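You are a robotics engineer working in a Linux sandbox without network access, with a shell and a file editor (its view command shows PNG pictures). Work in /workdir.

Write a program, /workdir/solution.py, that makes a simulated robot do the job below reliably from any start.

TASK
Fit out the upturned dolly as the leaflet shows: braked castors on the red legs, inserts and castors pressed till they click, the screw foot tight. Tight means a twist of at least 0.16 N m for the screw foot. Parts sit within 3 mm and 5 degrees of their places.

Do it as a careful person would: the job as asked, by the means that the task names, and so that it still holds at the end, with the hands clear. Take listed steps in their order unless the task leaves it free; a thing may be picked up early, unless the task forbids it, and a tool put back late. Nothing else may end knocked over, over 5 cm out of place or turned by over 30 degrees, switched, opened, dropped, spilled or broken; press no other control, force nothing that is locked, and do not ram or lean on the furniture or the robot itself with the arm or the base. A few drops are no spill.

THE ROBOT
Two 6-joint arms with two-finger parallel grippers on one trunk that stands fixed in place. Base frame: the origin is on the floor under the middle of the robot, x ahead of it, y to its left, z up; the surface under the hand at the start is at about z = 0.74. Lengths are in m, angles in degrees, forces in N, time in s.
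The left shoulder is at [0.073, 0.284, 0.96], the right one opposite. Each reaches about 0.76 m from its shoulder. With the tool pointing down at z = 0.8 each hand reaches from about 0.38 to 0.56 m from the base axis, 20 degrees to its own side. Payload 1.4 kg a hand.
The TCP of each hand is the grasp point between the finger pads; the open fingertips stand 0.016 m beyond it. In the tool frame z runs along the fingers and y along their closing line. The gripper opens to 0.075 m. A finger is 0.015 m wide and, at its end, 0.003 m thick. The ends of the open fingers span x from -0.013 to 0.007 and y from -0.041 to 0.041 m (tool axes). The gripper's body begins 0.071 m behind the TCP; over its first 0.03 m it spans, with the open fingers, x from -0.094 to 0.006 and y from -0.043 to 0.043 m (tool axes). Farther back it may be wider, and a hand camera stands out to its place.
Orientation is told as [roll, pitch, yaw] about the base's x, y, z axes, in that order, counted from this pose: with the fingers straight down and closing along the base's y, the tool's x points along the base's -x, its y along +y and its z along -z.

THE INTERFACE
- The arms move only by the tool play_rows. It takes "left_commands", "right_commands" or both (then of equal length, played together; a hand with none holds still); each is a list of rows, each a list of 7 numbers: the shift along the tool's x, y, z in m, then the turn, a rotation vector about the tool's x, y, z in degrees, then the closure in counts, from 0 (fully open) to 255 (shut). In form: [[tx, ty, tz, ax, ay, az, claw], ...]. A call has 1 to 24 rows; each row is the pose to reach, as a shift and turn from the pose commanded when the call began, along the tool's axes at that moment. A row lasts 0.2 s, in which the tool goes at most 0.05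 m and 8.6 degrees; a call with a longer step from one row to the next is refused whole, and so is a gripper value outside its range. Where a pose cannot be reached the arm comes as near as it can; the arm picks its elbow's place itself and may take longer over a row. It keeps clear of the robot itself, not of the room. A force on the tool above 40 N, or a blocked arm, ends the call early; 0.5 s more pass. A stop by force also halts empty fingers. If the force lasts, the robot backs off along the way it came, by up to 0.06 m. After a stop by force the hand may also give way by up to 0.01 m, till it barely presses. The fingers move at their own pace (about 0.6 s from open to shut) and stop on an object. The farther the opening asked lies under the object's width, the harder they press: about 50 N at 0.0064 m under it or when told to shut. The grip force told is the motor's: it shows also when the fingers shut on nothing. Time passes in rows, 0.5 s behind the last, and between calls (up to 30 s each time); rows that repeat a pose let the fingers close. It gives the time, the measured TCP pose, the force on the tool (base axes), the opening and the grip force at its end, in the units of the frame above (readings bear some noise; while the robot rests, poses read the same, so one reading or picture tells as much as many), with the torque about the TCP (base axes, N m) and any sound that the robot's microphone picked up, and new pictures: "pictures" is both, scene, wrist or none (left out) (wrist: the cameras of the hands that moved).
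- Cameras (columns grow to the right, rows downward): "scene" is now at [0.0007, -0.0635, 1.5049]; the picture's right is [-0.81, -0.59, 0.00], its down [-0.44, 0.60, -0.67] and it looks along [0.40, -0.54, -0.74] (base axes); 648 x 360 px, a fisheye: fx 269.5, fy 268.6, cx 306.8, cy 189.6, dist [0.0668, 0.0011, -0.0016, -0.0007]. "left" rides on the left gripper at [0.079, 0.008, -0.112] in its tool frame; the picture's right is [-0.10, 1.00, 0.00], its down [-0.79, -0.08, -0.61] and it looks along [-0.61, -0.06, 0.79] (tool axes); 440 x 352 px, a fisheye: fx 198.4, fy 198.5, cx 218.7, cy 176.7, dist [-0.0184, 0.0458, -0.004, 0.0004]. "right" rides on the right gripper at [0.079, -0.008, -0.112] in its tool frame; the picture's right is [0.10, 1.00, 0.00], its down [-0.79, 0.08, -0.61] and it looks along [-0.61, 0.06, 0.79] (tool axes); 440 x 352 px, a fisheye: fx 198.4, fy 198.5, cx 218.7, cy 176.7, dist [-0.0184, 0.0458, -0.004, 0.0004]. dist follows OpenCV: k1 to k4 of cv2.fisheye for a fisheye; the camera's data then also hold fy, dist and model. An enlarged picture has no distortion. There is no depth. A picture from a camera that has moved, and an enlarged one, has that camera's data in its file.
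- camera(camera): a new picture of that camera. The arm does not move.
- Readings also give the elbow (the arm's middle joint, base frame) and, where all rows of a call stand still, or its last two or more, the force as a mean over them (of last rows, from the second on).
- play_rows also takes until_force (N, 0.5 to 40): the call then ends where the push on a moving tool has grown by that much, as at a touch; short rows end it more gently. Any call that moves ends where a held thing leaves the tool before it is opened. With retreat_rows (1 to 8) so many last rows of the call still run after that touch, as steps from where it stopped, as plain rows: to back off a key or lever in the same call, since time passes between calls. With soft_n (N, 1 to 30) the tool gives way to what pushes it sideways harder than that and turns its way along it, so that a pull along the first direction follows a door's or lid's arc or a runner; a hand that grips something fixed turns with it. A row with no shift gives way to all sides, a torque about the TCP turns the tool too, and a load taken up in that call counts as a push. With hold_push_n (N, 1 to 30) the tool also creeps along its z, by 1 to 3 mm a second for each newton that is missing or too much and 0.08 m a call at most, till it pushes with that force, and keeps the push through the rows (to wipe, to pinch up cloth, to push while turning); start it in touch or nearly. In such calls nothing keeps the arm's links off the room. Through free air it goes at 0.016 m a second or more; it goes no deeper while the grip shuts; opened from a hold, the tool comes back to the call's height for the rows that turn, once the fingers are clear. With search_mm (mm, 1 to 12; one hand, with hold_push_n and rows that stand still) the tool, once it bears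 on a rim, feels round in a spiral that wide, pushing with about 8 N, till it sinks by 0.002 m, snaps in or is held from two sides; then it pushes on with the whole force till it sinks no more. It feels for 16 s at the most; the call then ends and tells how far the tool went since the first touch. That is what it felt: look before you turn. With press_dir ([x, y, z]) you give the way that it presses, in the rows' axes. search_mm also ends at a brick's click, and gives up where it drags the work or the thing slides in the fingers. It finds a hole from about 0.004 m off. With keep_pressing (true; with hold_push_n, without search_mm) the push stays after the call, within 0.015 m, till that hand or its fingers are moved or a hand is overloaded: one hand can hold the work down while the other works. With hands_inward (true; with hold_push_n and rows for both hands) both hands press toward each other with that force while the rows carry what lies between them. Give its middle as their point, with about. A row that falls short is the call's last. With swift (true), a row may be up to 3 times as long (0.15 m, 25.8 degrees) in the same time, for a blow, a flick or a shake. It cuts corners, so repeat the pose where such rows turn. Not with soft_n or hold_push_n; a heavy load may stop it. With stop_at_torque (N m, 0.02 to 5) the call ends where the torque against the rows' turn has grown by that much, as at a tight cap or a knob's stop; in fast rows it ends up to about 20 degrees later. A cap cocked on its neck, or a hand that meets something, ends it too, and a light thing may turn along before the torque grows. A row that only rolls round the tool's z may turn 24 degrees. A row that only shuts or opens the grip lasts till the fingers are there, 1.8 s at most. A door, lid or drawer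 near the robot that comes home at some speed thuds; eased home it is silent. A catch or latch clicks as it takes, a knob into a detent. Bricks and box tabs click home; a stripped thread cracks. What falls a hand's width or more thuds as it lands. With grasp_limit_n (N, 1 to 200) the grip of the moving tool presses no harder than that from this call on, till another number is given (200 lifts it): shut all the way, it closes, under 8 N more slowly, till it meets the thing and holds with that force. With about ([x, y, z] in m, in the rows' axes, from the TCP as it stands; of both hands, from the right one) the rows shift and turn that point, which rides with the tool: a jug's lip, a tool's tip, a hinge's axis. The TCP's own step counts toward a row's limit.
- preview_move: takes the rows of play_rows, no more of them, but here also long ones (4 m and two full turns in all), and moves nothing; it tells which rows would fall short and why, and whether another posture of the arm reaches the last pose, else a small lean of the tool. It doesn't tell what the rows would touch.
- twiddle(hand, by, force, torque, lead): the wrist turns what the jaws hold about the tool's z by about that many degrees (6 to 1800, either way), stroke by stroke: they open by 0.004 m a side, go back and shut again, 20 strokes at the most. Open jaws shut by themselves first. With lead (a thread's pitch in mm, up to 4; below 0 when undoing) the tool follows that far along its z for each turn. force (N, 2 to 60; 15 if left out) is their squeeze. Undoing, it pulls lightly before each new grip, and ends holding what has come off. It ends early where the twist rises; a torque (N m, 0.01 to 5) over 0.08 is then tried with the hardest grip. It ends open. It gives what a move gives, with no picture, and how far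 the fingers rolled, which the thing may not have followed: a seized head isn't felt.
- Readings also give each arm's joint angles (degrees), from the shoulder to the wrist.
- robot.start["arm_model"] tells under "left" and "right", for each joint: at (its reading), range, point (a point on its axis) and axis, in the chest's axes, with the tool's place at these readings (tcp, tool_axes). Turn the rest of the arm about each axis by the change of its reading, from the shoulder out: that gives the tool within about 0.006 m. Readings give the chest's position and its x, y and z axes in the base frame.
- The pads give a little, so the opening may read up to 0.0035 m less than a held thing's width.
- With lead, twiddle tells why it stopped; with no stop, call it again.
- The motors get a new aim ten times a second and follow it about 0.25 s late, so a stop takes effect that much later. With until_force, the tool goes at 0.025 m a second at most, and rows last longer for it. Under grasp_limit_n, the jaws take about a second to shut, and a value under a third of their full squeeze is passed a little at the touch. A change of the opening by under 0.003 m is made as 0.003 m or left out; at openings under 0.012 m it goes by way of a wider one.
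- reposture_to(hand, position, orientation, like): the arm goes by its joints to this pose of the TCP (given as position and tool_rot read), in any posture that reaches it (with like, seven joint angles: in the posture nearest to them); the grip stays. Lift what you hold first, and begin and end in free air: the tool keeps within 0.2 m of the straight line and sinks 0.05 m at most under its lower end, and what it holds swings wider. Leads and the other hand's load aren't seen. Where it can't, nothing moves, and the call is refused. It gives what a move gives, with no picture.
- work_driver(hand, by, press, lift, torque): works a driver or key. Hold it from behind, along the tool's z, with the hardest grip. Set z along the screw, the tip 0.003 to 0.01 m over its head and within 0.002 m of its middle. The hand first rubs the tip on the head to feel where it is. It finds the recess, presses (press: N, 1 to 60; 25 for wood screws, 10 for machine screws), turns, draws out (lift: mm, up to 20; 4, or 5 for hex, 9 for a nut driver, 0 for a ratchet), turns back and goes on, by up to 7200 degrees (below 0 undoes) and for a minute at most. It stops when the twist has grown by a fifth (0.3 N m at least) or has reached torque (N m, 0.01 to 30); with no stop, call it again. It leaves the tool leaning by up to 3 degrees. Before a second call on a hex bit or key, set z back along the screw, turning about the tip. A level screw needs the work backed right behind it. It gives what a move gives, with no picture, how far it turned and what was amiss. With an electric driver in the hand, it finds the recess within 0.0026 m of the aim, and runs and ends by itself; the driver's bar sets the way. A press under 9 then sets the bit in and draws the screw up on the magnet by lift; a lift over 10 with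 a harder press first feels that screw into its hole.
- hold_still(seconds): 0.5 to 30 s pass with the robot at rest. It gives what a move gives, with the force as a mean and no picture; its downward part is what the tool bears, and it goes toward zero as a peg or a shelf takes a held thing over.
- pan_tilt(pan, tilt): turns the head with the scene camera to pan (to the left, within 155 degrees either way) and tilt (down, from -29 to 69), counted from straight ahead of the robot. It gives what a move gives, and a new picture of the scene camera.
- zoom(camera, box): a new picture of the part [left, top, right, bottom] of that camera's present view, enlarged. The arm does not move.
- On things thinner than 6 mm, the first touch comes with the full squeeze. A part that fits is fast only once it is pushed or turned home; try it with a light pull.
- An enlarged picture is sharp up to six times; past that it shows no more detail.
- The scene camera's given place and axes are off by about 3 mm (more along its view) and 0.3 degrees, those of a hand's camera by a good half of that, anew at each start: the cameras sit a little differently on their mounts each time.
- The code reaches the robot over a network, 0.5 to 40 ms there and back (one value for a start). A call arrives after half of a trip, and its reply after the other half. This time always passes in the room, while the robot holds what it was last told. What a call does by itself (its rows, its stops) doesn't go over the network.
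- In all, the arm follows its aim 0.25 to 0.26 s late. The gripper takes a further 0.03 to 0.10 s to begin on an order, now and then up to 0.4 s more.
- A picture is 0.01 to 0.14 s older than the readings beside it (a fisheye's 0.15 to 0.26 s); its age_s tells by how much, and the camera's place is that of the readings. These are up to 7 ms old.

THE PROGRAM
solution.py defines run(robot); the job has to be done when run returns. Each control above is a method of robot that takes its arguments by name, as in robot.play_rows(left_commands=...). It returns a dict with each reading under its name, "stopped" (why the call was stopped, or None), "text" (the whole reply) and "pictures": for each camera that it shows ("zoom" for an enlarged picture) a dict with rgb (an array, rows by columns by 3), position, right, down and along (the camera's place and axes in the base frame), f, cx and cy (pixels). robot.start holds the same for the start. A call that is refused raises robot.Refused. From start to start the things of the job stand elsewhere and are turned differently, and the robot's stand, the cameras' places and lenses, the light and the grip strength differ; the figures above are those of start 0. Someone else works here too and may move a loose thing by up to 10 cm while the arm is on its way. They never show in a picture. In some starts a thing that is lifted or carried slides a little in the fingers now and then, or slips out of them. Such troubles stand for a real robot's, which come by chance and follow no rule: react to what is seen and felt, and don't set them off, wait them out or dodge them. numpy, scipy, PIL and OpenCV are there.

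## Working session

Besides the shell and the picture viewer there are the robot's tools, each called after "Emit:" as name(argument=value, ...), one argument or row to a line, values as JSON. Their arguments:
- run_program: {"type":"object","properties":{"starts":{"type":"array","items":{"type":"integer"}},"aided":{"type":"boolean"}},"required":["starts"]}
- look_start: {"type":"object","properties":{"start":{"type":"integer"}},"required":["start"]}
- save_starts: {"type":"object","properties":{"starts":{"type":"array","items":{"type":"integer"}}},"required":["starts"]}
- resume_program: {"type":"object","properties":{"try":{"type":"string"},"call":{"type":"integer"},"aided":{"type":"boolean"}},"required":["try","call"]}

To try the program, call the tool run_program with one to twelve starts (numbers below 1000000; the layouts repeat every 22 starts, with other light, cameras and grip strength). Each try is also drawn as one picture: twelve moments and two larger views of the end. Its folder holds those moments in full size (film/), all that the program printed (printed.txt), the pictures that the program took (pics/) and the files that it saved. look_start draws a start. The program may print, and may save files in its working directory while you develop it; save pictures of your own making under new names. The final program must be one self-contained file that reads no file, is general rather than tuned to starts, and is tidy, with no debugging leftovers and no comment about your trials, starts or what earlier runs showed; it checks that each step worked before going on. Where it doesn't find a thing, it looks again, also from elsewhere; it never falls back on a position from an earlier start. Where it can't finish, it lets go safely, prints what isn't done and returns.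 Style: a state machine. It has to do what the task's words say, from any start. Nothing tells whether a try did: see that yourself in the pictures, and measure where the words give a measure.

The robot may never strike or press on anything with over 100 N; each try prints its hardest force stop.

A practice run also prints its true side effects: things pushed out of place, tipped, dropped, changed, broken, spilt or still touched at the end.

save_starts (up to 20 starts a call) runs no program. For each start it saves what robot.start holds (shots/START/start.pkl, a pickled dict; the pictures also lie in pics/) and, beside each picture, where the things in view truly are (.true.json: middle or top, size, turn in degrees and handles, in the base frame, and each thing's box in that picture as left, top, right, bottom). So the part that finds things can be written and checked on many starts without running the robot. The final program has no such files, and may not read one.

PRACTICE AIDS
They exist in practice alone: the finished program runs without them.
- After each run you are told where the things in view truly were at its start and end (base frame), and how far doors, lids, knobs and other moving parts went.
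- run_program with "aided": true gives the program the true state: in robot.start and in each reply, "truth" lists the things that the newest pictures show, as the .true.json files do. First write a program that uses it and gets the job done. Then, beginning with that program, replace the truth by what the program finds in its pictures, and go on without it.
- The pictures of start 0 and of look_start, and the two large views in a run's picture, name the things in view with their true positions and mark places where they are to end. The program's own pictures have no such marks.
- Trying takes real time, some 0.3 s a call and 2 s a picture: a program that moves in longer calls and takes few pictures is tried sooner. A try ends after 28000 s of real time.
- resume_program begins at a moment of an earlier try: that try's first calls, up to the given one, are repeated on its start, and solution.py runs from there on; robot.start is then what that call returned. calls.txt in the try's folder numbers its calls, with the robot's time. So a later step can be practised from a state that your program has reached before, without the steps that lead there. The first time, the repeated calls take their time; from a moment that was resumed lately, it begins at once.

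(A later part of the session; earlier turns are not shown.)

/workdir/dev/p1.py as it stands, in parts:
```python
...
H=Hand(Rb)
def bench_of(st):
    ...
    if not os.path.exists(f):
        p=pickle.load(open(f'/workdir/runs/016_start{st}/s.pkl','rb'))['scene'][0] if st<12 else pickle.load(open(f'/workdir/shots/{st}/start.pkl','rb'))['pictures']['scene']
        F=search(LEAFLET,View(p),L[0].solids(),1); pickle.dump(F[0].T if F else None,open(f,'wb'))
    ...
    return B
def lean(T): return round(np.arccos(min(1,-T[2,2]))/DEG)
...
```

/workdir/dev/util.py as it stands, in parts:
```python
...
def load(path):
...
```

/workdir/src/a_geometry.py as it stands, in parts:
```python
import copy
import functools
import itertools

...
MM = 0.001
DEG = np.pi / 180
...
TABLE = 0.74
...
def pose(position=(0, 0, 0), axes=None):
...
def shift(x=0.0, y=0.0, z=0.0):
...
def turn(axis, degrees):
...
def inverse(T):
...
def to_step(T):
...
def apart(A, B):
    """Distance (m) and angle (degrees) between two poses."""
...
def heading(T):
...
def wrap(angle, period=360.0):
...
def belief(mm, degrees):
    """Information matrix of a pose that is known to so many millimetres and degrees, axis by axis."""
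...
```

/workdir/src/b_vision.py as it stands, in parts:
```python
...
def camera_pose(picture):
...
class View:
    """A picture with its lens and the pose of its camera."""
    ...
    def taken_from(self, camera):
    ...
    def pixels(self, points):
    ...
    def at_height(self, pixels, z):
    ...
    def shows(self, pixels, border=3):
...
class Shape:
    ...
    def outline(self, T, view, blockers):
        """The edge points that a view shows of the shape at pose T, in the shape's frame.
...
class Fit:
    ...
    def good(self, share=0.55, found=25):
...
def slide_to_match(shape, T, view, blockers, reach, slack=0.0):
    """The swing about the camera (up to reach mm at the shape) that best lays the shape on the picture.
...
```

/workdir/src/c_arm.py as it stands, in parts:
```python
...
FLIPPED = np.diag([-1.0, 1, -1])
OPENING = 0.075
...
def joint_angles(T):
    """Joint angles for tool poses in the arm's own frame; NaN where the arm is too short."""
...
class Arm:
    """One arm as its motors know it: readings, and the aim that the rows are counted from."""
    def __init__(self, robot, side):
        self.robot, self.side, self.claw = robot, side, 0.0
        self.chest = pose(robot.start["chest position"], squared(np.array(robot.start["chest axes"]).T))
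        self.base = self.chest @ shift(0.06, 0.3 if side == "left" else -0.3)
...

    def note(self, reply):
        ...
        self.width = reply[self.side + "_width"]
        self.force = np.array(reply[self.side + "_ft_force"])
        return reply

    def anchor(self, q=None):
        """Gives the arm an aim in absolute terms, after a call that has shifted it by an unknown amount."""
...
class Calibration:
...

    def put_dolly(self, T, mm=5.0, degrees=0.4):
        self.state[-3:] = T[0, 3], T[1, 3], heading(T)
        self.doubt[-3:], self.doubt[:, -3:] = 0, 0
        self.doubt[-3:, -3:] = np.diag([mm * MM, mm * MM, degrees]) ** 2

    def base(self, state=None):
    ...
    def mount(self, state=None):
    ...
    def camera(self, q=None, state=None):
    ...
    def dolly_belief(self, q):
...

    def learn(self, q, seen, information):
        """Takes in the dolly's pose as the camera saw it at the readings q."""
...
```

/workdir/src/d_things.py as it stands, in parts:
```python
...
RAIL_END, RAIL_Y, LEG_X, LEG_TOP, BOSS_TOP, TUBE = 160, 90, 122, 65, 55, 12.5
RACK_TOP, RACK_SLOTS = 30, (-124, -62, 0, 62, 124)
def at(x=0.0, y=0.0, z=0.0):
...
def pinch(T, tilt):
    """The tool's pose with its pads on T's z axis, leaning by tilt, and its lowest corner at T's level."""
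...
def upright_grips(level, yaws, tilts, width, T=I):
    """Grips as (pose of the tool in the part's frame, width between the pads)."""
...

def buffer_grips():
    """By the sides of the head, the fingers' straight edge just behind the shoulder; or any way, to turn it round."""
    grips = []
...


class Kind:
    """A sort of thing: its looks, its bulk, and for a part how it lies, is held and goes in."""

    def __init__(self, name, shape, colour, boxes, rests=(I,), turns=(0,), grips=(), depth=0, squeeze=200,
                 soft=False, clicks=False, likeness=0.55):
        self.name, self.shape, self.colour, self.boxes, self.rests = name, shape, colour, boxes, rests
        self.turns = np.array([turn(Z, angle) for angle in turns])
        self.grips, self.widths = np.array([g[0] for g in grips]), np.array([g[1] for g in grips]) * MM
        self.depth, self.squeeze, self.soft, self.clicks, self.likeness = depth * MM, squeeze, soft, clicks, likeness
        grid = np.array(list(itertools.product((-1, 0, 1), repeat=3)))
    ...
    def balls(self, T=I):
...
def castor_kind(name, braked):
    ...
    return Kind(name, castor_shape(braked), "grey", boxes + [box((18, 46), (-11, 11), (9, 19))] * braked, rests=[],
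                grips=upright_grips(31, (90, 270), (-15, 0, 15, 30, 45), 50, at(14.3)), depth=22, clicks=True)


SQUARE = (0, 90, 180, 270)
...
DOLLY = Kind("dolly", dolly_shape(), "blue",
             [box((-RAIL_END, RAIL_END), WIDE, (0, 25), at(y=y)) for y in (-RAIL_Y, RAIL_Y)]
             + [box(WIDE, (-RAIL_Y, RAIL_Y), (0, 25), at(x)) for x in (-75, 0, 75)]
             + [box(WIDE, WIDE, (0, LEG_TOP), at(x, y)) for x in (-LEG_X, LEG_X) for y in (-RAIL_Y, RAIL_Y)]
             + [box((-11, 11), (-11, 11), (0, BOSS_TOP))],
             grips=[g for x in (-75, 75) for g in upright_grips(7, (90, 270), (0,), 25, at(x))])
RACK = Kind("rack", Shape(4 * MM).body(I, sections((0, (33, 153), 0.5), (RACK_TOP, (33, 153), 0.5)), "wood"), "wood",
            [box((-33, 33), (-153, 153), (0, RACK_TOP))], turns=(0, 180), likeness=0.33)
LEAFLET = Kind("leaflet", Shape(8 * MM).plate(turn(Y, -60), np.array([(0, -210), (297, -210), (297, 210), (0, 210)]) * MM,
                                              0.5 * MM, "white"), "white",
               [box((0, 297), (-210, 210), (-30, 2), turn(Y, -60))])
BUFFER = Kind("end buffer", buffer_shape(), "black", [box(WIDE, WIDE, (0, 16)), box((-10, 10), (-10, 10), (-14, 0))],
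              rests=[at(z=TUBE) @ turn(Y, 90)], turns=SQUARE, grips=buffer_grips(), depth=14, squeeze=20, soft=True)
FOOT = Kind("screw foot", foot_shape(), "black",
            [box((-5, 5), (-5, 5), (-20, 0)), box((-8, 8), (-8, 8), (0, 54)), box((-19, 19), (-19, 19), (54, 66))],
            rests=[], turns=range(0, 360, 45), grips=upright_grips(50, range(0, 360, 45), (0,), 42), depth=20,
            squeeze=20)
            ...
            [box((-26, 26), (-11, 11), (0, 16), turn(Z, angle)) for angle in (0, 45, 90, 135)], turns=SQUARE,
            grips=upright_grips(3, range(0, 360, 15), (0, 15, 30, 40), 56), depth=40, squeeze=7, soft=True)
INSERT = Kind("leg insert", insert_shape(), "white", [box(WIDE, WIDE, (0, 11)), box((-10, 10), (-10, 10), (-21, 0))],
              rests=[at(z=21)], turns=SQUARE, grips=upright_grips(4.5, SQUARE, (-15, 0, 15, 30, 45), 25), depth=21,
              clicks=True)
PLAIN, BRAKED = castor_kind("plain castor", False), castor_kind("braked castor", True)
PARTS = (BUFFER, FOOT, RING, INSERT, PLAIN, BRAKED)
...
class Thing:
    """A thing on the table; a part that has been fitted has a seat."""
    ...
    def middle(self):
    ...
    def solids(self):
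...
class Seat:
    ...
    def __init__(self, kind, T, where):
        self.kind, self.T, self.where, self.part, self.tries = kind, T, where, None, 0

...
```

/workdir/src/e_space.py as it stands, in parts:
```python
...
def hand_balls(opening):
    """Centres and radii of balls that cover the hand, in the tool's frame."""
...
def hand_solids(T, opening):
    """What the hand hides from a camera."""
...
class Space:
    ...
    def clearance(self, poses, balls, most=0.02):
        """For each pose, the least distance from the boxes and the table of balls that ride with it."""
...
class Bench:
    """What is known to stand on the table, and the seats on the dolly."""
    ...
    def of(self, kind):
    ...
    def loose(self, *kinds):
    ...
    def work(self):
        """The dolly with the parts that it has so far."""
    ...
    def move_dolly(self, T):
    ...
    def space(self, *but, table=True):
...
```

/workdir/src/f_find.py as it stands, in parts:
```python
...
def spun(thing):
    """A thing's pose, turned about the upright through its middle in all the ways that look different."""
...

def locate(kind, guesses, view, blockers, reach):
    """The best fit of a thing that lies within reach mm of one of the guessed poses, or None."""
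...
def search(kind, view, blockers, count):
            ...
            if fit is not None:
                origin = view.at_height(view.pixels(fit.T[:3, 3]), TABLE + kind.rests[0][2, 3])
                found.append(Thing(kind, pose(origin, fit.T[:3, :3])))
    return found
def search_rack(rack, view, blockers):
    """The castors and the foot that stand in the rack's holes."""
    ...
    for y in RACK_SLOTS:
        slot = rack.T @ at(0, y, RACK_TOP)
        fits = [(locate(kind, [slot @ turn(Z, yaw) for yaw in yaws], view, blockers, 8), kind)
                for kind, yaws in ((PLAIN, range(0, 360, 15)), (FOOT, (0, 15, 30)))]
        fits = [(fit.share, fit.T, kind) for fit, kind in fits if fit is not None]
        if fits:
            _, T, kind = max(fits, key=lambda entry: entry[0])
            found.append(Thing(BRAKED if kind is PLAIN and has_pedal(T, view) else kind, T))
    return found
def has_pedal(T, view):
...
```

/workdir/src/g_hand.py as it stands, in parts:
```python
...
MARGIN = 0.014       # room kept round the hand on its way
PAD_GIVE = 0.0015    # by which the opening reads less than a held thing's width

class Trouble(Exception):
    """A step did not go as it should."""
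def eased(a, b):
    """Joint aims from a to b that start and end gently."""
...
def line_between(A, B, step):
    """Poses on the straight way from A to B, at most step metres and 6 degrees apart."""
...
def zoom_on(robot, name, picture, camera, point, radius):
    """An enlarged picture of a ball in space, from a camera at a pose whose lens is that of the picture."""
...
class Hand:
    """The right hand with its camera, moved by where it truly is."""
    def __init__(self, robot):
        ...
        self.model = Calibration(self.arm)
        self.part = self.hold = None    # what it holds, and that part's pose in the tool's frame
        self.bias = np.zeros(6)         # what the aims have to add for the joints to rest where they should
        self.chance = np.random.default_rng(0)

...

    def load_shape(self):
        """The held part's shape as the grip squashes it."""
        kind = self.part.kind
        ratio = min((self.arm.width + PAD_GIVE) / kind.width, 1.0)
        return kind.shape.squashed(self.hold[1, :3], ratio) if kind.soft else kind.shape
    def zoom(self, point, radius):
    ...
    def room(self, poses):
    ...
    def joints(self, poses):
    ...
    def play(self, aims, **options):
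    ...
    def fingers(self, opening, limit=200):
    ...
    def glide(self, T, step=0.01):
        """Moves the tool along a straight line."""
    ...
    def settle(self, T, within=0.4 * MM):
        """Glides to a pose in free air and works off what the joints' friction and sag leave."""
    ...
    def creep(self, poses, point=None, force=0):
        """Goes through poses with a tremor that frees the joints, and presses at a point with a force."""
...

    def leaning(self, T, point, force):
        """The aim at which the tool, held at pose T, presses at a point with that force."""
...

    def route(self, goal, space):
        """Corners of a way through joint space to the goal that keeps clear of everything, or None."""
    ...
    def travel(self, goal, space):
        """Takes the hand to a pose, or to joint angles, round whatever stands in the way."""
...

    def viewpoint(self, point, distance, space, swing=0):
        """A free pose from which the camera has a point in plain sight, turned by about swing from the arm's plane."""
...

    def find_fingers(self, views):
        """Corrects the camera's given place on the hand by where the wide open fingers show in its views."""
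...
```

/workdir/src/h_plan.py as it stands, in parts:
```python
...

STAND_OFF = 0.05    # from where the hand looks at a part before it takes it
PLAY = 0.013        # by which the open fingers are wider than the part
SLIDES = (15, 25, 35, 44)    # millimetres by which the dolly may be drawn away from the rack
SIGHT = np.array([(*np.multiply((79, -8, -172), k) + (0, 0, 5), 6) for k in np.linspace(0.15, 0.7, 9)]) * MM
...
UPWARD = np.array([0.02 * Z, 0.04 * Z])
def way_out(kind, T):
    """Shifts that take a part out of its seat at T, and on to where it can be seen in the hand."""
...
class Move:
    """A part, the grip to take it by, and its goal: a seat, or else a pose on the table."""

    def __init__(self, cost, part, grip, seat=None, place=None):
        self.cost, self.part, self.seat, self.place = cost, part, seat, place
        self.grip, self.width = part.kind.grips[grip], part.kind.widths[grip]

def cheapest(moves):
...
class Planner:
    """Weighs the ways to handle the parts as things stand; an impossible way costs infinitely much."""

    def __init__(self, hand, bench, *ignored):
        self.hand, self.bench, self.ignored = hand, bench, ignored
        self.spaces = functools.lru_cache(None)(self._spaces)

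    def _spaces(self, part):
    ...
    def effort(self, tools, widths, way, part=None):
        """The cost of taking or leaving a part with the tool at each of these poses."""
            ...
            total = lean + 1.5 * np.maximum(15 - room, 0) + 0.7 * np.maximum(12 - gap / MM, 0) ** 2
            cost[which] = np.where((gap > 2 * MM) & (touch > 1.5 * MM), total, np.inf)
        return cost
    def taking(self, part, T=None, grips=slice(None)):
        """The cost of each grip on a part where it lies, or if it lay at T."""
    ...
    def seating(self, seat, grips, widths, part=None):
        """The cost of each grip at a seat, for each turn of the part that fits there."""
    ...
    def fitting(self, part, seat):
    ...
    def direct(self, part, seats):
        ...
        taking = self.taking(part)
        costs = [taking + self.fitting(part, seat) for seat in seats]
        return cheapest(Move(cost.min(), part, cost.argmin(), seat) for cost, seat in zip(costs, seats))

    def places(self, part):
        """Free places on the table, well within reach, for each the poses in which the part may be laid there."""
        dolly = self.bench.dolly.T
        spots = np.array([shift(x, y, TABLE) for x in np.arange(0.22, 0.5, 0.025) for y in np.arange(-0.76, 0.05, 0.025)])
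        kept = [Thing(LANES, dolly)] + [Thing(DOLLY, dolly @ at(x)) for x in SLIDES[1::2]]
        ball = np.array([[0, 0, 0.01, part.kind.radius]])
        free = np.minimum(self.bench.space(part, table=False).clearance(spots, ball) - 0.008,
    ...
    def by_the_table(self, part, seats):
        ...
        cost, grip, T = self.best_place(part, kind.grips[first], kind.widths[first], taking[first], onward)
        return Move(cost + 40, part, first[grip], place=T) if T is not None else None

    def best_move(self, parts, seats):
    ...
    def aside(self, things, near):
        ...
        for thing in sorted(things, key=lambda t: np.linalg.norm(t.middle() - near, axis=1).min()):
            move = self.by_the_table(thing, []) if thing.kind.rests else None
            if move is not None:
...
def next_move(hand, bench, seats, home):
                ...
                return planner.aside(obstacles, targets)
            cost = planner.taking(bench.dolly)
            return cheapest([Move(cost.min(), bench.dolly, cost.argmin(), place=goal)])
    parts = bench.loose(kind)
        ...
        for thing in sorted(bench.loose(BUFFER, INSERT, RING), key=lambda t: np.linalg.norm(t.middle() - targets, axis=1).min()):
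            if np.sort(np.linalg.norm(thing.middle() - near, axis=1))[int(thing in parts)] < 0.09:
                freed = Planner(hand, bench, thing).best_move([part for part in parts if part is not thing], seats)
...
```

```bash
cd /workdir/dev; cat > p2.py <<'E'
from p1 import *
for st in (2,10):
    B=bench_of(st); t=max(B.loose(BUFFER),key=lambda t:np.hypot(t.T[0,3]-.06,t.T[1,3]+.3)); B.things=[x for x in B.things if x.kind is not BUFFER or x is t]
    print(st,t.middle(),np.degrees(np.arctan2(t.T[1,2],t.T[0,2])),'bearing',np.degrees(np.arctan2(t.T[1,3]+.3,t.T[0,3]-.06)),[x.middle().round(2) for x in B.loose(INSERT)])
    P=Planner(H,B); work,others=P.spaces(t); tools=t.T@BUFFER.grips; c=P.taking(t)
    for i,T in enumerate(tools):
        if T[2,2]<-.6:
            rooms=H.room(np.array([T,T@shift(z=-.05),shift(z=.04)@T]))
            if rooms[0]>-20: b=hand_balls(.038); print(i,lean(T),rooms.round(),H.model.joints(T).round(),'work %.1f others %.1f'%(work.clearance(T[None],b[b[:,2]<-.025])[0]*1e3,others.clearance(np.array([T,T@shift(z=-.02),T@shift(z=-.05)]),b).min()*1e3),c[i])
E
python p2.py
```

```text
2 [ 0.545 -0.721  0.752] -126.0 bearing -40.87043713455335 [array([ 0.38, -0.7 ,  0.76]), array([ 0.29, -0.66,  0.76]), array([ 0.38, -0.61,  0.76]), array([ 0.45, -0.67,  0.76])]
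74 40 [23. 41. 20.] [-42.  72.  47.  20.  -4.  -4.] work 20.0 others 1.8 inf
75 47 [39. 55. 38.] [-42.  66.  63.   3.  -4.  -4.] work 12.6 others -6.7 inf
10 [ 0.527 -0.724  0.752] -121.0 bearing -42.14790611443682 [array([ 0.35, -0.58,  0.76]), array([ 0.22, -0.67,  0.76]), array([ 0.3 , -0.66,  0.76]), array([ 0.38, -0.67,  0.76])]
74 40 [29. 45. 27.] [-44.  68.  53.  18.  -8. -10.] work 20.0 others 1.7 inf
75 47 [44. 58. 43.] [-44.  63.  68.   1. -10.  -9.] work 12.6 others -11.9 inf
```

```bash
cd /workdir; python - <<'E'
s=open('src/a_geometry.py').read()
s=s.replace("import copy\n","import copy\nimport enum\n")
open('src/a_geometry.py','w').write(s)

s=open('src/c_arm.py').read()
s=s.replace('''        self.robot, self.side, self.claw = robot, side, 0.0
''','''        self.robot, self.side, self.claw, self.clicked = robot, side, 0.0, False
''')
s=s.replace('''        self.force = np.array(reply[self.side + "_ft_force"])
''','''        self.twist = reply[self.side + "_ft_torque"][2]
        self.force = np.array(reply[self.side + "_ft_force"])
        self.clicked |= any(word in reply.get("heard", "") for word in ("snap", "click"))
''')
s=s.replace('''    def put_dolly(self, T, mm=5.0, degrees=0.4):
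        self.state[-3:] = T[0, 3], T[1, 3], heading(T)
        self.doubt[-3:], self.doubt[:, -3:] = 0, 0
        self.doubt[-3:, -3:] = np.diag([mm * MM, mm * MM, degrees]) ** 2
''','''    def put_dolly(self, T, mm, degrees):
        """Allows for the dolly having been moved to about that pose."""
        self.state[-3:] = T[0, 3], T[1, 3], heading(T)
        self.doubt[-3:, -3:] += np.diag([mm * MM, mm * MM, degrees]) ** 2
''')
s=s.replace('''any(word in reply.get("heard", "") for word in ("snap", "click"))''','''any(line.startswith("heard") and ("snap" in line or "click" in line)
                            for line in reply.get("text", "").splitlines())''')
open('src/c_arm.py','w').write(s)

s=open('src/d_things.py').read()
a=s.index('def buffer_grips'); b=s.index('class Kind:')
s=s[:a]+'''def edge_grips(behind, width):
    """Grips on a lying buffer with the fingers' straight edge so far behind its shoulder."""
    grips = []
    for side, tilt in itertools.product(SQUARE, (-20, -10, 0, 10, 20, 30, 40)):
        grip = pinch(at(z=-9 + max(tilt, 0) / 4), tilt)
        (x0, _, z0), (x1, _, z1) = carry(grip, np.array([(7, 0, 16), (7, 0, -20)]) * MM)
        edge = min(x0, np.interp(TUBE * MM, (z0, z1), (x0, x1)))
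        grips.append((turn(Z, side) @ turn(Y, -90) @ shift(behind * MM - edge) @ grip, width))
    return grips


def turning_grips():
    """Grips on a lying buffer from every side, by which it can be laid down anew."""
    return [grip for side in SQUARE for x, yaws, width in ((6, (0,), 25), (8, (180,), 25), (1, (90, 270), 30))
            for grip in upright_grips(-8, yaws, (0, 15, 30, 40, 47), width, turn(Z, side) @ turn(Y, -90) @ at(x))]


'''+s[b:]
s=s.replace('''    """A sort of thing: its looks, its bulk, and for a part how it lies, is held and goes in."""

    def __init__(self, name, shape, colour, boxes, rests=(I,), turns=(0,), grips=(), depth=0, squeeze=200,
                 soft=False, clicks=False, likeness=0.55):''','''    """A sort of thing: its looks, its bulk, and for a part how it lies, is held and goes in.

    Pokes are like grips, with the fingertips behind the part to push it home."""

    def __init__(self, name, shape, colour, boxes, rests=(I,), turns=(0,), grips=(), pokes=(), depth=0, squeeze=200,
                 soft=False, clicks=False, likeness=0.55):''')
s=s.replace('''        self.depth, self.squeeze,''','''        self.pokes, self.poke_widths = np.array([g[0] for g in pokes]), np.array([g[1] for g in pokes]) * MM
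        self.depth, self.squeeze,''')
s=s.replace('''50, at(14.3)), depth=22, clicks=True)''','''50, at(14.3)),
                pokes=upright_grips(66.5, (0, 180), (0,), 4, at(14.3)), depth=22, clicks=True)''')
s=s.replace("grips=buffer_grips(), depth=14, squeeze=20, soft=True)","grips=edge_grips(2.5, 25) + turning_grips(),\n              pokes=edge_grips(16, 13), depth=14, squeeze=20, soft=True)")
s=s.replace("(0, 15, 30, 40), 56), depth=40,","(0, 15, 30, 40), 56),\n            pokes=upright_grips(16, SQUARE, (0,), 36), depth=40,")
s=s.replace('''45), 25), depth=21,
              clicks=True)''','''45), 25),
              pokes=upright_grips(11, SQUARE, (0,), 15), depth=21, clicks=True)''')
s=s.replace('''        self.kind, self.T, self.where, self.part, self.tries = kind, T, where, None, 0''','''        self.kind, self.T, self.where = kind, T, where
        self.part, self.fast, self.done = None, False, False    # fast: the part has clicked or is tight''')
open('src/d_things.py','w').write(s)

s=open('src/f_find.py').read()
s=s.replace('''def locate(''','''def levelled(view, T, height):
    """The pose moved along the line of sight to a known height."""
    return pose(view.at_height(view.pixels(T[:3, 3]), height), T[:3, :3])


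def nearest_turn(kind, T, like):
    return min(T @ kind.turns, key=lambda other: apart(other, like)[1])


def locate(''')
s=s.replace('''                origin = view.at_height(view.pixels(fit.T[:3, 3]), TABLE + kind.rests[0][2, 3])
                found.append(Thing(kind, pose(origin, fit.T[:3, :3])))''','''                found.append(Thing(kind, levelled(view, fit.T, TABLE + kind.rests[0][2, 3])))''')
s=s.replace('''        slot = rack.T @ at(0, y, RACK_TOP)
''','''        slot = rack.T @ at(0, y, RACK_TOP)
        if any(solid.distance(carry(slot, Z * 0.02)) < 0.01 for solid in blockers):
            continue
''')
s=s.replace('''            found.append(Thing(BRAKED if kind is PLAIN and has_pedal(T, view) else kind, T))''','''            kind = BRAKED if kind is PLAIN and has_pedal(T, view) else kind
            found.append(Thing(kind, levelled(view, T, slot[2, 3] + (2 * MM if kind is FOOT else 0))))''')
open('src/f_find.py','w').write(s)

s=open('src/g_hand.py').read()
s=s.replace('''        self.part = self.hold = None    # what it holds, and that part's pose in the tool's frame
''','''        self.part = self.hold = None    # what it holds, and that part's pose in the tool's frame
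        self.span = 0.0                 # the held part's width between the pads
''')
s=s.replace("ratio = min((self.arm.width + PAD_GIVE) / kind.width, 1.0)","ratio = min((self.arm.width + PAD_GIVE) / self.span, 1.0)")
s=s.replace('''    def load_shape(self):''','''    def load(self):
        """The held part, where it is now."""
        self.part.T = self.tool() @ self.hold
        return self.part

    def has(self, span):
        """Whether the fingers have stopped on something of about that width."""
        return -0.006 < self.arm.width + PAD_GIVE - span < 0.004

    def load_shape(self):''')
a=s.index('    def leaning('); b=s.index('    def route(')
s=s[:a]+s[b:]
a=s.index('    def viewpoint('); b=s.index('    def find_fingers(')
s=s[:a]+'''    def viewpoints(self, point, distance, space):
        """Free poses from which the camera faces a point, the most comfortable first."""
        bearing = np.arctan2(*(point - self.arm.base[:3, 3])[1::-1]) / DEG
        options = sorted(itertools.product((0, -25, 25, -55, 55, -85, 85), (0, 10, 20, 30, 40, -10, -20), (1, 0.8, 0.6)),
                         key=lambda o: abs(o[0]) / 2 + abs(o[1]) + 70 * (1 - o[2]))
        poses = np.array([pose(point) @ turn(Z, bearing) @ turn(Y, -tilt) @ turn(Z, swing)
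                          @ pose(axes=FLIPPED) @ shift(-0.02, 0, -distance * share) for swing, tilt, share in options])
        poses = poses[self.room(poses) > 5]
        return poses[space.clearance(poses, self.balls()) > MARGIN]

'''+s[b:]
open('src/g_hand.py','w').write(s)

s=open('src/h_plan.py').read()
s=s.replace("SLIDES = (15, 25, 35, 44) ","SLIDES = (15, 25, 33, 41) ")
s=s.replace('''    def __init__(self, cost, part, grip, seat=None, place=None):
        self.cost, self.part, self.seat, self.place = cost, part, seat, place
        self.grip, self.width = part.kind.grips[grip], part.kind.widths[grip]''','''    def __init__(self, cost, part, grip, width, seat=None, place=None):
        self.cost, self.part, self.grip, self.width, self.seat, self.place = cost, part, grip, width, seat, place


def best_grip(costs, part, seat=None, place=None):
    k = costs.argmin()
    return Move(costs[k], part, part.kind.grips[k], part.kind.widths[k], seat, place)''')
s=s.replace('''    def __init__(self, hand, bench, *ignored):
        self.hand, self.bench, self.ignored = hand, bench, ignored
''','''    def __init__(self, hand, bench, *ignored):
        self.hand, self.bench, self.ignored = hand, bench, ignored
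        self.least = 1.5 * MM if hand.part is None else -0.3 * MM    # room asked for round the fingertips
''')
s=s.replace("(gap > 2 * MM) & (touch > 1.5 * MM)","(gap > 2 * MM) & (touch > self.least)")
s=s.replace('''        costs = [taking + self.fitting(part, seat) for seat in seats]
        return cheapest(Move(cost.min(), part, cost.argmin(), seat) for cost, seat in zip(costs, seats))''','''        return cheapest(best_grip(taking + self.fitting(part, seat), part, seat) for seat in seats)''')
s=s.replace('''        return Move(cost + 40, part, first[grip], place=T) if T is not None else None
''','''        return Move(cost + 40, part, kind.grips[first[grip]], kind.widths[first[grip]], place=T) if T is not None else None

    def onward(self, move):
        """Where the held part can go, held as it is: to its seat or place if possible, or else to a free place."""
        part, grips, widths = self.hand.part, inverse(self.hand.hold)[None], np.array([round(self.hand.arm.width, 3)])
        if move.seat is not None:
            cost = self.seating(move.seat, grips, widths)[:, 0]
            goal = self.bench.dolly.T @ move.seat.T @ part.kind.turns[cost.argmin()]
            if np.isfinite(cost.min()):
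                return Move(cost.min(), part, grips[0], move.width, move.seat, goal)
        elif move.place is not None and np.isfinite(self.laying(part, move.place, grips, widths)[0, 0]):
            return move
        cost, _, T = self.best_place(part, grips, widths, np.zeros(1), np.zeros(len(part.kind.grips)))
        return cheapest([Move(cost, part, grips[0], move.width, place=T)])

    def poking(self, seat):
        """The best way to push a part home with the fingertips."""
        kind, T = seat.kind, self.bench.dolly.T @ seat.T
        cost = self.effort(T @ kind.pokes, kind.poke_widths, way_out(kind, T), seat.part)
        return cheapest([Move(cost.min(), seat.part, kind.pokes[cost.argmin()], kind.poke_widths[cost.argmin()], seat, T)])
''')
s=s.replace('''        dolly = self.bench.dolly.T
        spots''','''        dolly = self.bench.dolly.T
        if not part.kind.rests:
            return
        spots''')
s=s.replace("move = self.by_the_table(thing, []) if thing.kind.rests else None","move = self.by_the_table(thing, [])")
s=s.replace('''            cost = planner.taking(bench.dolly)
            return cheapest([Move(cost.min(), bench.dolly, cost.argmin(), place=goal)])''','''            return cheapest([best_grip(planner.taking(bench.dolly), bench.dolly, place=goal)])''')
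s=s.replace("[int(thing in parts)] < 0.09:","[int(thing in parts)] < 0.17:")
open('src/h_plan.py','w').write(s)
E
cat > src/i_eyes.py <<'E'


# ---------------------------------------------------------------- keeping track with the cameras

class Eyes:
    """Keeps the bench and the hand's calibration in step with what the cameras show."""

    def __init__(self, hand, bench):
        self.hand, self.bench, self.model = hand, bench, hand.model

    def blockers(self, *but):
        held = [] if self.hand.part in (None, *but) else self.hand.load().solids()
        return self.hand.solids() + held + self.bench.solids(*but)

    def missing(self, kind):
        """How many parts of a kind are not accounted for."""
        held = self.hand.part is not None and self.hand.part.kind is kind
        return sum(seat.kind is kind for seat in self.bench.seats()) - len(self.bench.of(kind)) - held

    def any_missing(self):
        return any(self.missing(kind) for kind in PARTS)

    def scene_views(self, pan, tilt):
        """The head camera's whole picture, and enlargements along the table."""
        robot = self.hand.robot
        picture = self.hand.arm.note(robot.pan_tilt(pan=pan, tilt=tilt))["pictures"]["scene"]
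        return [View(picture)] + [View(zoom_on(robot, "scene", picture, camera_pose(picture), np.array([0.42, y, TABLE]), 0.27))
                                  for y in (-0.38, -0.06, -0.68)]

    def find_fixtures(self, views):
        """Looks for whichever of the dolly, the leaflet and the rack is not known yet."""
        for kind, order in ((DOLLY, (1, 0)), (LEAFLET, (0,)), (RACK, (2, 0))):
            for k in order:
                if not self.bench.of(kind):
                    self.bench.things += search(kind, views[k], self.blockers(), 1)
        if self.bench.dolly is None and self.bench.of(DOLLY):
            self.bench.dolly = self.bench.of(DOLLY)[0]
            self.model.put_dolly(self.bench.dolly.T, 0, 0)

    def find_parts(self, view):
        """Adds the missing parts that a view shows."""
        for rack in self.bench.of(RACK):
            if any(self.missing(kind) for kind in (FOOT, PLAIN, BRAKED)):
                for thing in search_rack(rack, view, self.blockers(rack)):
                    self.bench.things += [thing] * (self.missing(thing.kind) > 0)
        for kind in PARTS:
            if self.missing(kind) and kind.rests:
                self.bench.things += search(kind, view, self.blockers(), self.missing(kind))

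    def in_sight(self, thing, view, share=0.7):
        """Whether a view would show most of a thing's outline."""
        middle = thing.middle()
        if (middle - view.camera[:3, 3]) @ view.camera[:3, 2] < 0.05 or not view.shows(view.pixels(middle), 25):
            return False
        whole, seen = (len(thing.kind.shape.outline(thing.T, view, others)[0]) for others in ([], self.blockers(thing)))
        return seen > share * whole

    def relocate(self, thing, view, reach):
        """The pose of a thing that lies within reach mm of where it is thought to be, or None."""
        guesses = spun(thing) if thing.kind in PARTS else [thing.T]
        fit = locate(thing.kind, guesses, view, self.blockers(thing), reach)
        return fit and nearest_turn(thing.kind, fit.T, thing.T)

    def refresh(self, view):
        """Corrects the places of the things in a view, forgets the parts that are gone and looks for the missing."""
        for thing in self.bench.of(RACK) + self.bench.loose():
            if self.in_sight(thing, view, 0.7 if thing.kind in PARTS else 0.3):
                T = self.relocate(thing, view, 15)
                if T is not None:
                    thing.T = levelled(view, T, thing.T[2, 3])
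                elif thing.kind in PARTS and np.linalg.norm(thing.middle() - view.camera[:3, 3]) < 0.36:
                    self.bench.things.remove(thing)
        self.find_parts(view)

    def find_dolly(self, view, q=None):
        """Fits the dolly in a view of the hand's camera and learns from it; gives the pose that this view shows."""
        model, dolly = self.model, self.bench.dolly
        q = self.hand.arm.q if q is None else q
        guess, view = model.dolly(), view.taken_from(model.camera(q))
        blockers = self.blockers(dolly) if q is self.hand.arm.q else hand_solids(model.tool(q), OPENING)
        model.put_dolly(guess, 0.25, 0.08)
        fit = fit_shape(DOLLY.shape, guess, [view], model.dolly_belief(q) / 9, (4, 2, 1, 0.6), blockers)
        if not fit.good(0.62, 60):
            prior = np.linalg.inv(np.linalg.inv(model.dolly_belief(q) / 9) + np.linalg.inv(belief((8, 8, 1), (0.1, 0.1, 3))))
            start = slide_to_match(DOLLY.shape, guess, view, blockers, 25, 3)[1]
            fit = max(fit, fit_shape(DOLLY.shape, guess, [view], prior, (8, 5, 3, 2, 1, 0.6), blockers, start),
                      key=lambda other: other.share)
            if not fit.good(0.5, 60):
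                raise Trouble("the dolly is not where it was")
        seen = inverse(view.camera) @ fit.T
        if model.surprise(q, seen, fit.information) > 40:
            model.put_dolly(guess, 6, 2)
        model.learn(q, seen, fit.information)
        self.bench.move_dolly(model.dolly())
        return model.camera(q) @ seen

    def find_load(self, view):
        """Measures how the part sits between the fingers."""
        hand = self.hand
        view, shape, guess = view.taken_from(self.model.camera()), hand.load_shape(), hand.load().T
        blockers = self.blockers(hand.part)
        fit = fit_shape(shape, guess, [view], belief(1.5, 3), (3, 2, 1, 0.6, 0.5), blockers)
        if not fit.good(0.62):
            for tilt in (0, -8, 8, -16, 16, -25, 25):
                leaning = hand.tool() @ turn(Y, tilt) @ hand.hold
                start = slide_to_match(shape, leaning, view, blockers, 10, 1)[1]
                fit = max(fit, fit_shape(shape, leaning, [view], belief(4, 6), (4, 3, 2, 1, 0.6, 0.5), blockers, start),
                          key=lambda other: other.share * min(other.found, 60))
            if not fit.good(0.5):
                raise Trouble(f"the {hand.part.kind.name} does not show between the fingers")
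        hand.hold = inverse(hand.tool()) @ fit.T

    def seated(self, seat, view):
        """The pose of a seat's part in the frame of the seat, or None if it does not show there."""
        part, kind = seat.part, seat.kind
        dolly = self.find_dolly(view)
        view, home, blockers = view.taken_from(self.model.camera()), dolly @ seat.T, self.blockers(part)
        now = dolly @ inverse(self.bench.dolly.T) @ part.T
        guesses = [now @ turn(Z, yaw) for yaw in (0, 15, 30)] if kind is FOOT else [now]
        fits = [fit_shape(kind.shape, T, [view], belief((1, 1, 2), (2, 2, 8)), (3, 2, 1, 0.6), blockers) for T in guesses]
        if not any(fit.good(0.62) for fit in fits):
            fits += [fit_shape(kind.shape, home @ shift(z=out), [view], belief(3, 8), (5, 3, 2, 1, 0.6), blockers)
                     for out in np.arange(0, kind.depth + 0.004, 0.004)]
        fit = max(fits, key=lambda other: other.share * min(other.found, 40))
        return nearest_turn(kind, inverse(home) @ fit.T, I) if fit.good(0.5, 20) else None

    def viewpoint_for(self, thing):
        """A pose of the hand from which the camera sees the most of a part, with the dolly round it."""
        poses = self.hand.viewpoints(thing.middle(), 0.11, self.bench.space())[:40]
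        lens, others = View(self.hand.robot.start["pictures"]["right"]), self.bench.solids(thing)
        shown = [len(thing.kind.shape.outline(thing.T, lens.taken_from(T @ self.model.mount()), others)[0]) - k / 2
                 for k, T in enumerate(poses)]
        if not shown:
            raise Trouble(f"no free place to look at the {thing.kind.name} from")
        return poses[np.argmax(shown)]
E
python - <<'E'
s=open('/workdir/src/c_arm.py').read()
s=s.replace('''    def learn(self, q, seen, information):''','''    def surprise(self, q, seen, information):
        """How far a view's pose of the dolly lies off the expected one, in squared standard deviations."""
        miss = to_step(inverse(self.dolly()) @ self.camera(q) @ seen)
        spread = np.linalg.inv(self.dolly_belief(q)) + np.linalg.inv(information / 4 + belief(50, 20))
        return miss @ np.linalg.solve(spread, miss)

    def learn(self, q, seen, information):''')
open('/workdir/src/c_arm.py','w').write(s)
E
cat > src/j_job.py <<'E'


# ---------------------------------------------------------------- the job

State = enum.Enum("State", "SURVEY CALIBRATE SEARCH CHOOSE LOOK GRASP SLIDE CARRY LAY INSERT PRESS SCREW TIGHTEN "
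                           "RELEASE CHECK POKE INSPECT RECOVER FINISH END")

HEAD_TURNS = ((-42, 58), (-25, 62), (-58, 55))
# Where the hand looks at the dolly from to calibrate itself: x, y, z in mm, yaw, tilt and roll in the dolly's frame.
CALIBRATION_POSES = ((0, -30, 190, 90, 0, 0), (-30, 0, 170, 10, 5, 0), (70, 30, 160, 100, 20, 0),
                     (40, 0, 170, 170, 0, 8), (-20, 30, 150, 60, 10, -10))
# Spots on the table, in mm in the dolly's frame, that the hand's camera searches.
SEARCH_SPOTS = ((280, 0), (-300, 0), (-400, 90), (-400, -90), (320, 130), (320, -110), (0, -150), (0, 0), (0, 150))
PRESS_FORCES = (17, 22, 27, 31)    # N, tried in turn till the part clicks
NUDGE_FORCE = 4.5                  # N, for the parts that only slide home
THREAD, PITCH = 0.009, 0.0015      # length and pitch of the foot's thread
TIGHT = 0.33                       # N m as the motors tell it, which is well over 0.16 N m at the foot
PATIENCE = 14                      # rounds without a newly filled seat before giving up


def hand_pose(x, y, z, yaw=0, tilt=0, roll=0):
    return at(x, y, z) @ turn(Z, yaw) @ turn(Y, -tilt) @ turn(X, roll) @ pose(axes=FLIPPED)


def along(T, distance):
    """A pose moved out along its own z, the axis of a seat."""
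    return T @ shift(z=distance)


class Job:
    """The state machine: each state is a method of that name, which gives the next state."""

    def __init__(self, robot):
        self.robot, self.hand = robot, Hand(robot)
        self.arm, self.bench = self.hand.arm, Bench(self.hand.arm.chest)
        self.eyes = Eyes(self.hand, self.bench)
        self.home = self.move = self.lost_at = None
        self.surveys = self.searches = self.rounds = self.misses = self.strokes = self.pokes = 0
        self.unchecked = [seat for seat in self.bench.seats() if seat.kind is BUFFER]

    def run(self):
        state = State.SURVEY
        while state is not State.END:
            state = self.step(state)

    def step(self, state):
        try:
            return getattr(self, state.name.lower())()
        except (Trouble, self.robot.Refused) as trouble:
            print(f"{state.name.lower()}: {trouble}")
            self.rounds += 1
            return State.RECOVER if self.rounds <= PATIENCE else State.FINISH

    # ------------------------------------------------------------ getting to know the table

    def survey(self):
        """Parks the left arm and finds the dolly, the leaflet, the rack and the parts with the head camera."""
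        if self.surveys == 0:
            left = Arm(self.robot, "left")
            left.anchor()
            left.play(eased(left.aim, joint_angles(inverse(left.base) @ hand_pose(300, 380, 970))))
            self.arm.anchor()
        else:
            self.hand.travel(hand_pose(120, -660, 1040, -80), self.bench.space())
        views = self.eyes.scene_views(*HEAD_TURNS[self.surveys % len(HEAD_TURNS)])
        self.surveys += 1
        self.eyes.find_fixtures(views)
        if not all(self.bench.of(kind) for kind in (DOLLY, LEAFLET, RACK)) and self.surveys < len(HEAD_TURNS):
            return State.SURVEY
        if self.bench.dolly is None:
            return State.FINISH
        for view in views[2:]:
            self.eyes.find_parts(view)
        return State.CALIBRATE if self.home is None else State.CHOOSE

    def calibrate(self):
        """Learns the errors of the arm and of its camera from views of the dolly and of the open fingers."""
        views = []
        for numbers in CALIBRATION_POSES:
            T = self.bench.dolly.T @ hand_pose(*numbers)
            if self.hand.room(T) > 3 and self.bench.space().clearance(T[None], self.hand.balls())[0] > MARGIN:
                self.hand.travel(T, self.bench.space())
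                views.append((self.arm.q, self.hand.zoom(carry(self.hand.tool(), (0.02, 0, 0.06)), 0.15)))
        if len(views) < 3:
            raise Trouble("too few places to see the dolly from")
        self.hand.find_fingers([view for _, view in views])
        for q, view in views:
            self.eyes.find_dolly(view, q)
        self.home = self.bench.dolly.T
        return State.SEARCH

    def search(self):
        """Looks over the table with the hand's camera till every part is accounted for."""
        first = self.searches == 0
        self.searches += 1
        spots = [(carry(self.home, np.array([x, y, 10]) * MM), 0.25 if k < 2 else 0.17)
                 for k, (x, y) in enumerate(SEARCH_SPOTS)]
        if self.lost_at is not None:
            spots.sort(key=lambda spot: np.linalg.norm(spot[0] - self.lost_at))
            spots.insert(0, (np.r_[self.lost_at[:2], TABLE + 0.01], 0.16))
        for k, (point, radius) in enumerate(spots):
            if self.eyes.any_missing() or (first and k < 2):
                for T in self.hand.viewpoints(point, 0.19, self.bench.space())[:1]:
                    self.hand.travel(T, self.bench.space())
                    self.eyes.refresh(self.hand.zoom(point, radius))
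        self.lost_at = None
        return State.SURVEY if self.eyes.any_missing() else State.CHOOSE

    def lose(self, part):
        if part in self.bench.things:
            self.bench.things.remove(part)
        self.lost_at = part.middle()
        return State.SEARCH

    def choose(self):
        """Decides what to do next toward the first step of the leaflet that is not done."""
        seats = next(([seat for seat in step if not seat.done] for step in self.bench.steps
                      if not all(seat.done for seat in step)), None)
        self.rounds += 1
        self.misses = 0
        if seats is None or self.rounds > PATIENCE:
            return State.INSPECT if seats is None else State.FINISH
        for seat in seats:
            if seat.part is not None:
                self.move = Move(0, seat.part, None, None, seat)
                return State.CHECK
        self.move = next_move(self.hand, self.bench, seats, self.home) if self.bench.loose(seats[0].kind) else None
        if self.move is None:
            self.rounds += 3
            self.searches = 0
            return State.SEARCH
        return State.LOOK

    # ------------------------------------------------------------ taking and laying down

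    def look(self):
        """Brings the open hand before the part and measures where it lies."""
        hand, move, part = self.hand, self.move, self.move.part
        hand.reach_for(part.T @ move.grip @ shift(z=-STAND_OFF), move.width + PLAY, self.bench.space())
        if part is self.bench.dolly:
            self.eyes.find_dolly(hand.zoom(carry(hand.tool(), (0, 0, STAND_OFF)), 0.12))
            return State.GRASP
        T = self.eyes.relocate(part, hand.zoom(part.middle(), part.kind.radius + 0.035), 22)
        if T is None:
            return self.lose(part)
        distance, angle = apart(part.T @ move.grip, T @ move.grip)
        part.T = T
        return State.GRASP if distance < 0.008 and angle < 8 else State.CHOOSE

    def grasp(self):
        """Closes the fingers on the part and lifts it."""
        hand, move, part = self.hand, self.move, self.move.part
        T = part.T @ move.grip
        hand.glide(T @ shift(z=-0.012))
        hand.settle(T, 0.8 * MM)
        off = (inverse(T) @ hand.tool())[:3, 3]
        if np.linalg.norm(off) > 3 * MM:
            raise Trouble(f"the fingers do not get round the {part.kind.name}")
        hand.fingers(0, part.kind.squeeze)
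        if not hand.has(move.width):
            raise Trouble(f"the fingers have missed the {part.kind.name}")
        if part is self.bench.dolly:
            return State.SLIDE
        self.bench.things.remove(part)
        hand.part, hand.hold, hand.span = part, shift(-off[0], 0, -off[2]) @ inverse(move.grip), move.width
        hand.glide(pose(UPWARD[-1]) @ T, 0.007)
        return State.CARRY

    def slide(self):
        """Draws the dolly along the table by its crossbar."""
        hand, dolly = self.hand, self.bench.dolly
        start = hand.tool()
        goal, lead = self.move.place @ inverse(dolly.T) @ start, np.zeros(3)
        hand.creep(line_between(start, goal, 0.003))
        for _ in range(5):
            short = (goal[:3, 3] - hand.tool()[:3, 3]) * (1, 1, 0)
            if np.linalg.norm(short) < 2 * MM or np.linalg.norm(lead) > 0.03:
                break
            hand.creep(line_between(pose(lead) @ goal, pose(lead + 0.8 * short) @ goal, 0.003))
            lead = lead + 0.8 * short
        hand.model.put_dolly(pose(hand.tool()[:3, 3] - start[:3, 3]) @ dolly.T, 3, 1.5)
        self.bench.move_dolly(hand.model.dolly())
        hand.let_go(self.move.width + PLAY)
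        self.eyes.find_dolly(hand.zoom(carry(hand.tool(), (0, 0, STAND_OFF)), 0.12))
        return State.CHOOSE

    def carry(self):
        """Takes the part to just before its goal, and measures it and the dolly in one picture."""
        hand, kind = self.hand, self.hand.part.kind
        for _ in range(3):
            move = self.move = Planner(hand, self.bench).onward(self.move)
            if move is None:
                self.move = Move(0, hand.part, None, hand.span)
                raise Trouble(f"no way to put the {kind.name} anywhere")
            before = pose(way_out(kind, move.place)[-1] if move.seat else UPWARD[-1]) @ move.place
            hand.travel(before @ inverse(hand.hold), self.bench.space())
            if not hand.has(hand.span):
                raise Trouble(f"the {kind.name} has left the fingers")
            view, hold = hand.zoom(carry(before, kind.middle), 0.08 if move.seat else 0.04), hand.hold
            self.eyes.find_load(view)
            distance, angle = apart(hold, hand.hold)
            if distance < 2.5 * MM and angle < 4:
                break
        if move.seat is None:
            return State.LAY
        move.place = self.seat_as_seen(view)
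        return State.INSERT

    def seat_as_seen(self, view):
        on_dolly = inverse(self.bench.dolly.T) @ self.move.place
        return self.eyes.find_dolly(view) @ on_dolly

    def lay(self):
        """Sets the part down on the table."""
        hand = self.hand
        T = self.move.place @ inverse(hand.hold)
        hand.glide(shift(z=0.006) @ T)
        hand.creep(line_between(shift(z=0.006) @ T, shift(z=-0.002) @ T, 0.0015))
        part = hand.load()
        part.T = pose((part.T[:3, 3] - self.move.place[:3, 3]) * (1, 1, 0)) @ self.move.place
        self.bench.things.append(part)
        hand.let_go(self.move.width + PLAY)
        return State.CHOOSE

    # ------------------------------------------------------------ fitting

    def gap(self):
        """How far the held part still is from home, along its seat's axis."""
        return (inverse(self.move.place) @ self.hand.load().T)[2, 3]

    def feed(self, place, start, end, step):
        tool = inverse(self.hand.hold)
        self.hand.creep(line_between(along(place, start) @ tool, along(place, end) @ tool, step))

    def insert(self):
        """Leads the part into its seat; where it meets the rim, it is drawn back and tried a little to one side."""
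        hand, move, kind = self.hand, self.move, self.hand.part.kind
        if kind is BUFFER:
            hand.glide(shift(z=0.003) @ along(move.place, kind.depth + 0.007) @ inverse(hand.hold))
            move.place = self.seat_as_seen(hand.zoom(along(move.place, -0.03)[:3, 3], 0.09))
        aside = turn(Z, 135 * self.misses) @ shift(0.002) @ turn(Z, -135 * self.misses) if self.misses > 1 else I
        place, self.arm.clicked = move.place @ aside, False
        hand.settle(along(place, kind.depth + 0.004) @ inverse(hand.hold))
        self.feed(place, kind.depth + 0.004, kind.depth - 0.008, 0.0012)
        if self.gap() > kind.depth - 0.004:
            self.feed(place, kind.depth - 0.008, kind.depth + 0.007, 0.004)
            self.misses += 1
            if self.misses > 8:
                move.seat = move.place = None
            return State.CARRY
        self.feed(move.place, kind.depth - 0.008, THREAD - 0.002 if kind is FOOT else 0, 0.002)
        if kind is FOOT:
            self.strokes = 0
            self.hand_over()
            return State.SCREW
        return State.PRESS

    def push_home(self, tool):
        """Pushes along the seat's axis with the tool at a pose: lightly, or harder and harder till it clicks."""
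        seat, place = self.move.seat, self.move.place
        for force in PRESS_FORCES if seat.kind.clicks else (NUDGE_FORCE,):
            if not self.arm.clicked:
                self.hand.creep(np.array([tool] * 4), place[:3, 3], -force * place[:3, 2])
        seat.fast |= self.arm.clicked

    def press(self):
        self.push_home(self.move.place @ inverse(self.hand.hold))
        self.hand_over()
        return State.RELEASE

    def hand_over(self):
        """Counts the held part as one on the dolly from now on."""
        part, seat, gap = self.hand.part, self.move.seat, self.gap()
        part.T = self.bench.dolly.T @ along(seat.T, gap if part.kind is FOOT or gap > 0.003 else 0)
        part.seat, seat.part, self.hand.part, self.pokes = seat, part, None, 0
        self.bench.things.append(part)

    def release(self):
        self.hand.let_go(self.move.width + PLAY)
        return State.CHECK

    def knob_grips(self, start, end, step):
        """Poses of the tool on the foot's knob as it is screwed in from one yaw of the hand to another."""
        place = self.move.part.T[:3, 3]
        return np.array([pose(place + Z * PITCH * min(yaw - start, 0) / 360) @ turn(Z, yaw) @ FOOT.grips[0]
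                         for yaw in np.linspace(start, end, int(abs(end - start) / step) + 2)[1:]])

    def hand_yaw(self):
        bearing = np.arctan2(*(self.move.part.T[:3, 3] - self.arm.base[:3, 3])[1::-1]) / DEG
        return bearing + wrap(heading(self.hand.tool() @ pose(axes=FLIPPED)) - bearing), bearing

    def screw(self):
        """One stroke with a grip so light that the fingers slip once the foot bears; then a look at its height."""
        hand, seat, foot = self.hand, self.move.seat, self.move.part
        yaw, bearing = self.hand_yaw()
        if not hand.has(FOOT.widths[0]):
            hand.play(hand.joints(self.knob_grips(yaw, bearing + 100, 7.8)) + hand.bias)
            hand.fingers(0, 12)
            yaw = bearing + 100
        hand.creep(self.knob_grips(yaw, bearing - 100, 7), foot.T[:3, 3], -2 * Z)
        twist, before = self.arm.twist, (inverse(self.bench.dolly.T @ seat.T) @ foot.T)[2, 3]
        hand.fingers(FOOT.widths[0] + PLAY)
        T = self.eyes.seated(seat, hand.zoom(carry(foot.T, Z * 0.02), 0.07))
        self.strokes += 1
        if T is None or self.strokes > 20:
            raise Trouble("the foot does not screw in")
        foot.T = self.bench.dolly.T @ along(seat.T, T[2, 3])
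        bears = T[2, 3] < 0.9 * MM and (twist > 0.13 or before - T[2, 3] < 0.35 * MM)
        return State.TIGHTEN if bears else State.SCREW

    def tighten(self):
        """Turns on with a firm grip, a degree at a time, till the twist is high enough."""
        hand = self.hand
        yaw, bearing = self.hand_yaw()
        hand.play(hand.joints(self.knob_grips(yaw, bearing, 7.8)) + hand.bias)
        hand.settle(self.knob_grips(bearing, bearing, 1)[0], 0.8 * MM)
        hand.fingers(0, 32)
        for T in self.knob_grips(bearing, bearing - 16, 1):
            hand.creep(np.array([T, T]))
            if self.arm.twist > TIGHT:
                self.move.seat.fast = True
                return State.RELEASE
        hand.fingers(FOOT.widths[0] + PLAY)
        return State.SCREW

    # ------------------------------------------------------------ checking and mending

    def check(self):
        """Looks whether the part sits where it should, and whether it has clicked or is tight."""
        hand, seat = self.hand, self.move.seat
        part, kind = seat.part, seat.kind
        if kind is BUFFER or np.linalg.norm(hand.tool()[:3, 3] - part.middle()) > 0.12:
            hand.travel(self.eyes.viewpoint_for(part), self.bench.space())
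        T = self.eyes.seated(seat, hand.zoom(part.middle(), 0.08))
        if T is None:
            hand.travel(self.eyes.viewpoint_for(part), self.bench.space())
            T = self.eyes.seated(seat, hand.zoom(part.middle(), 0.08))
        if T is None:
            seat.part, seat.done = None, False
            return self.lose(part)
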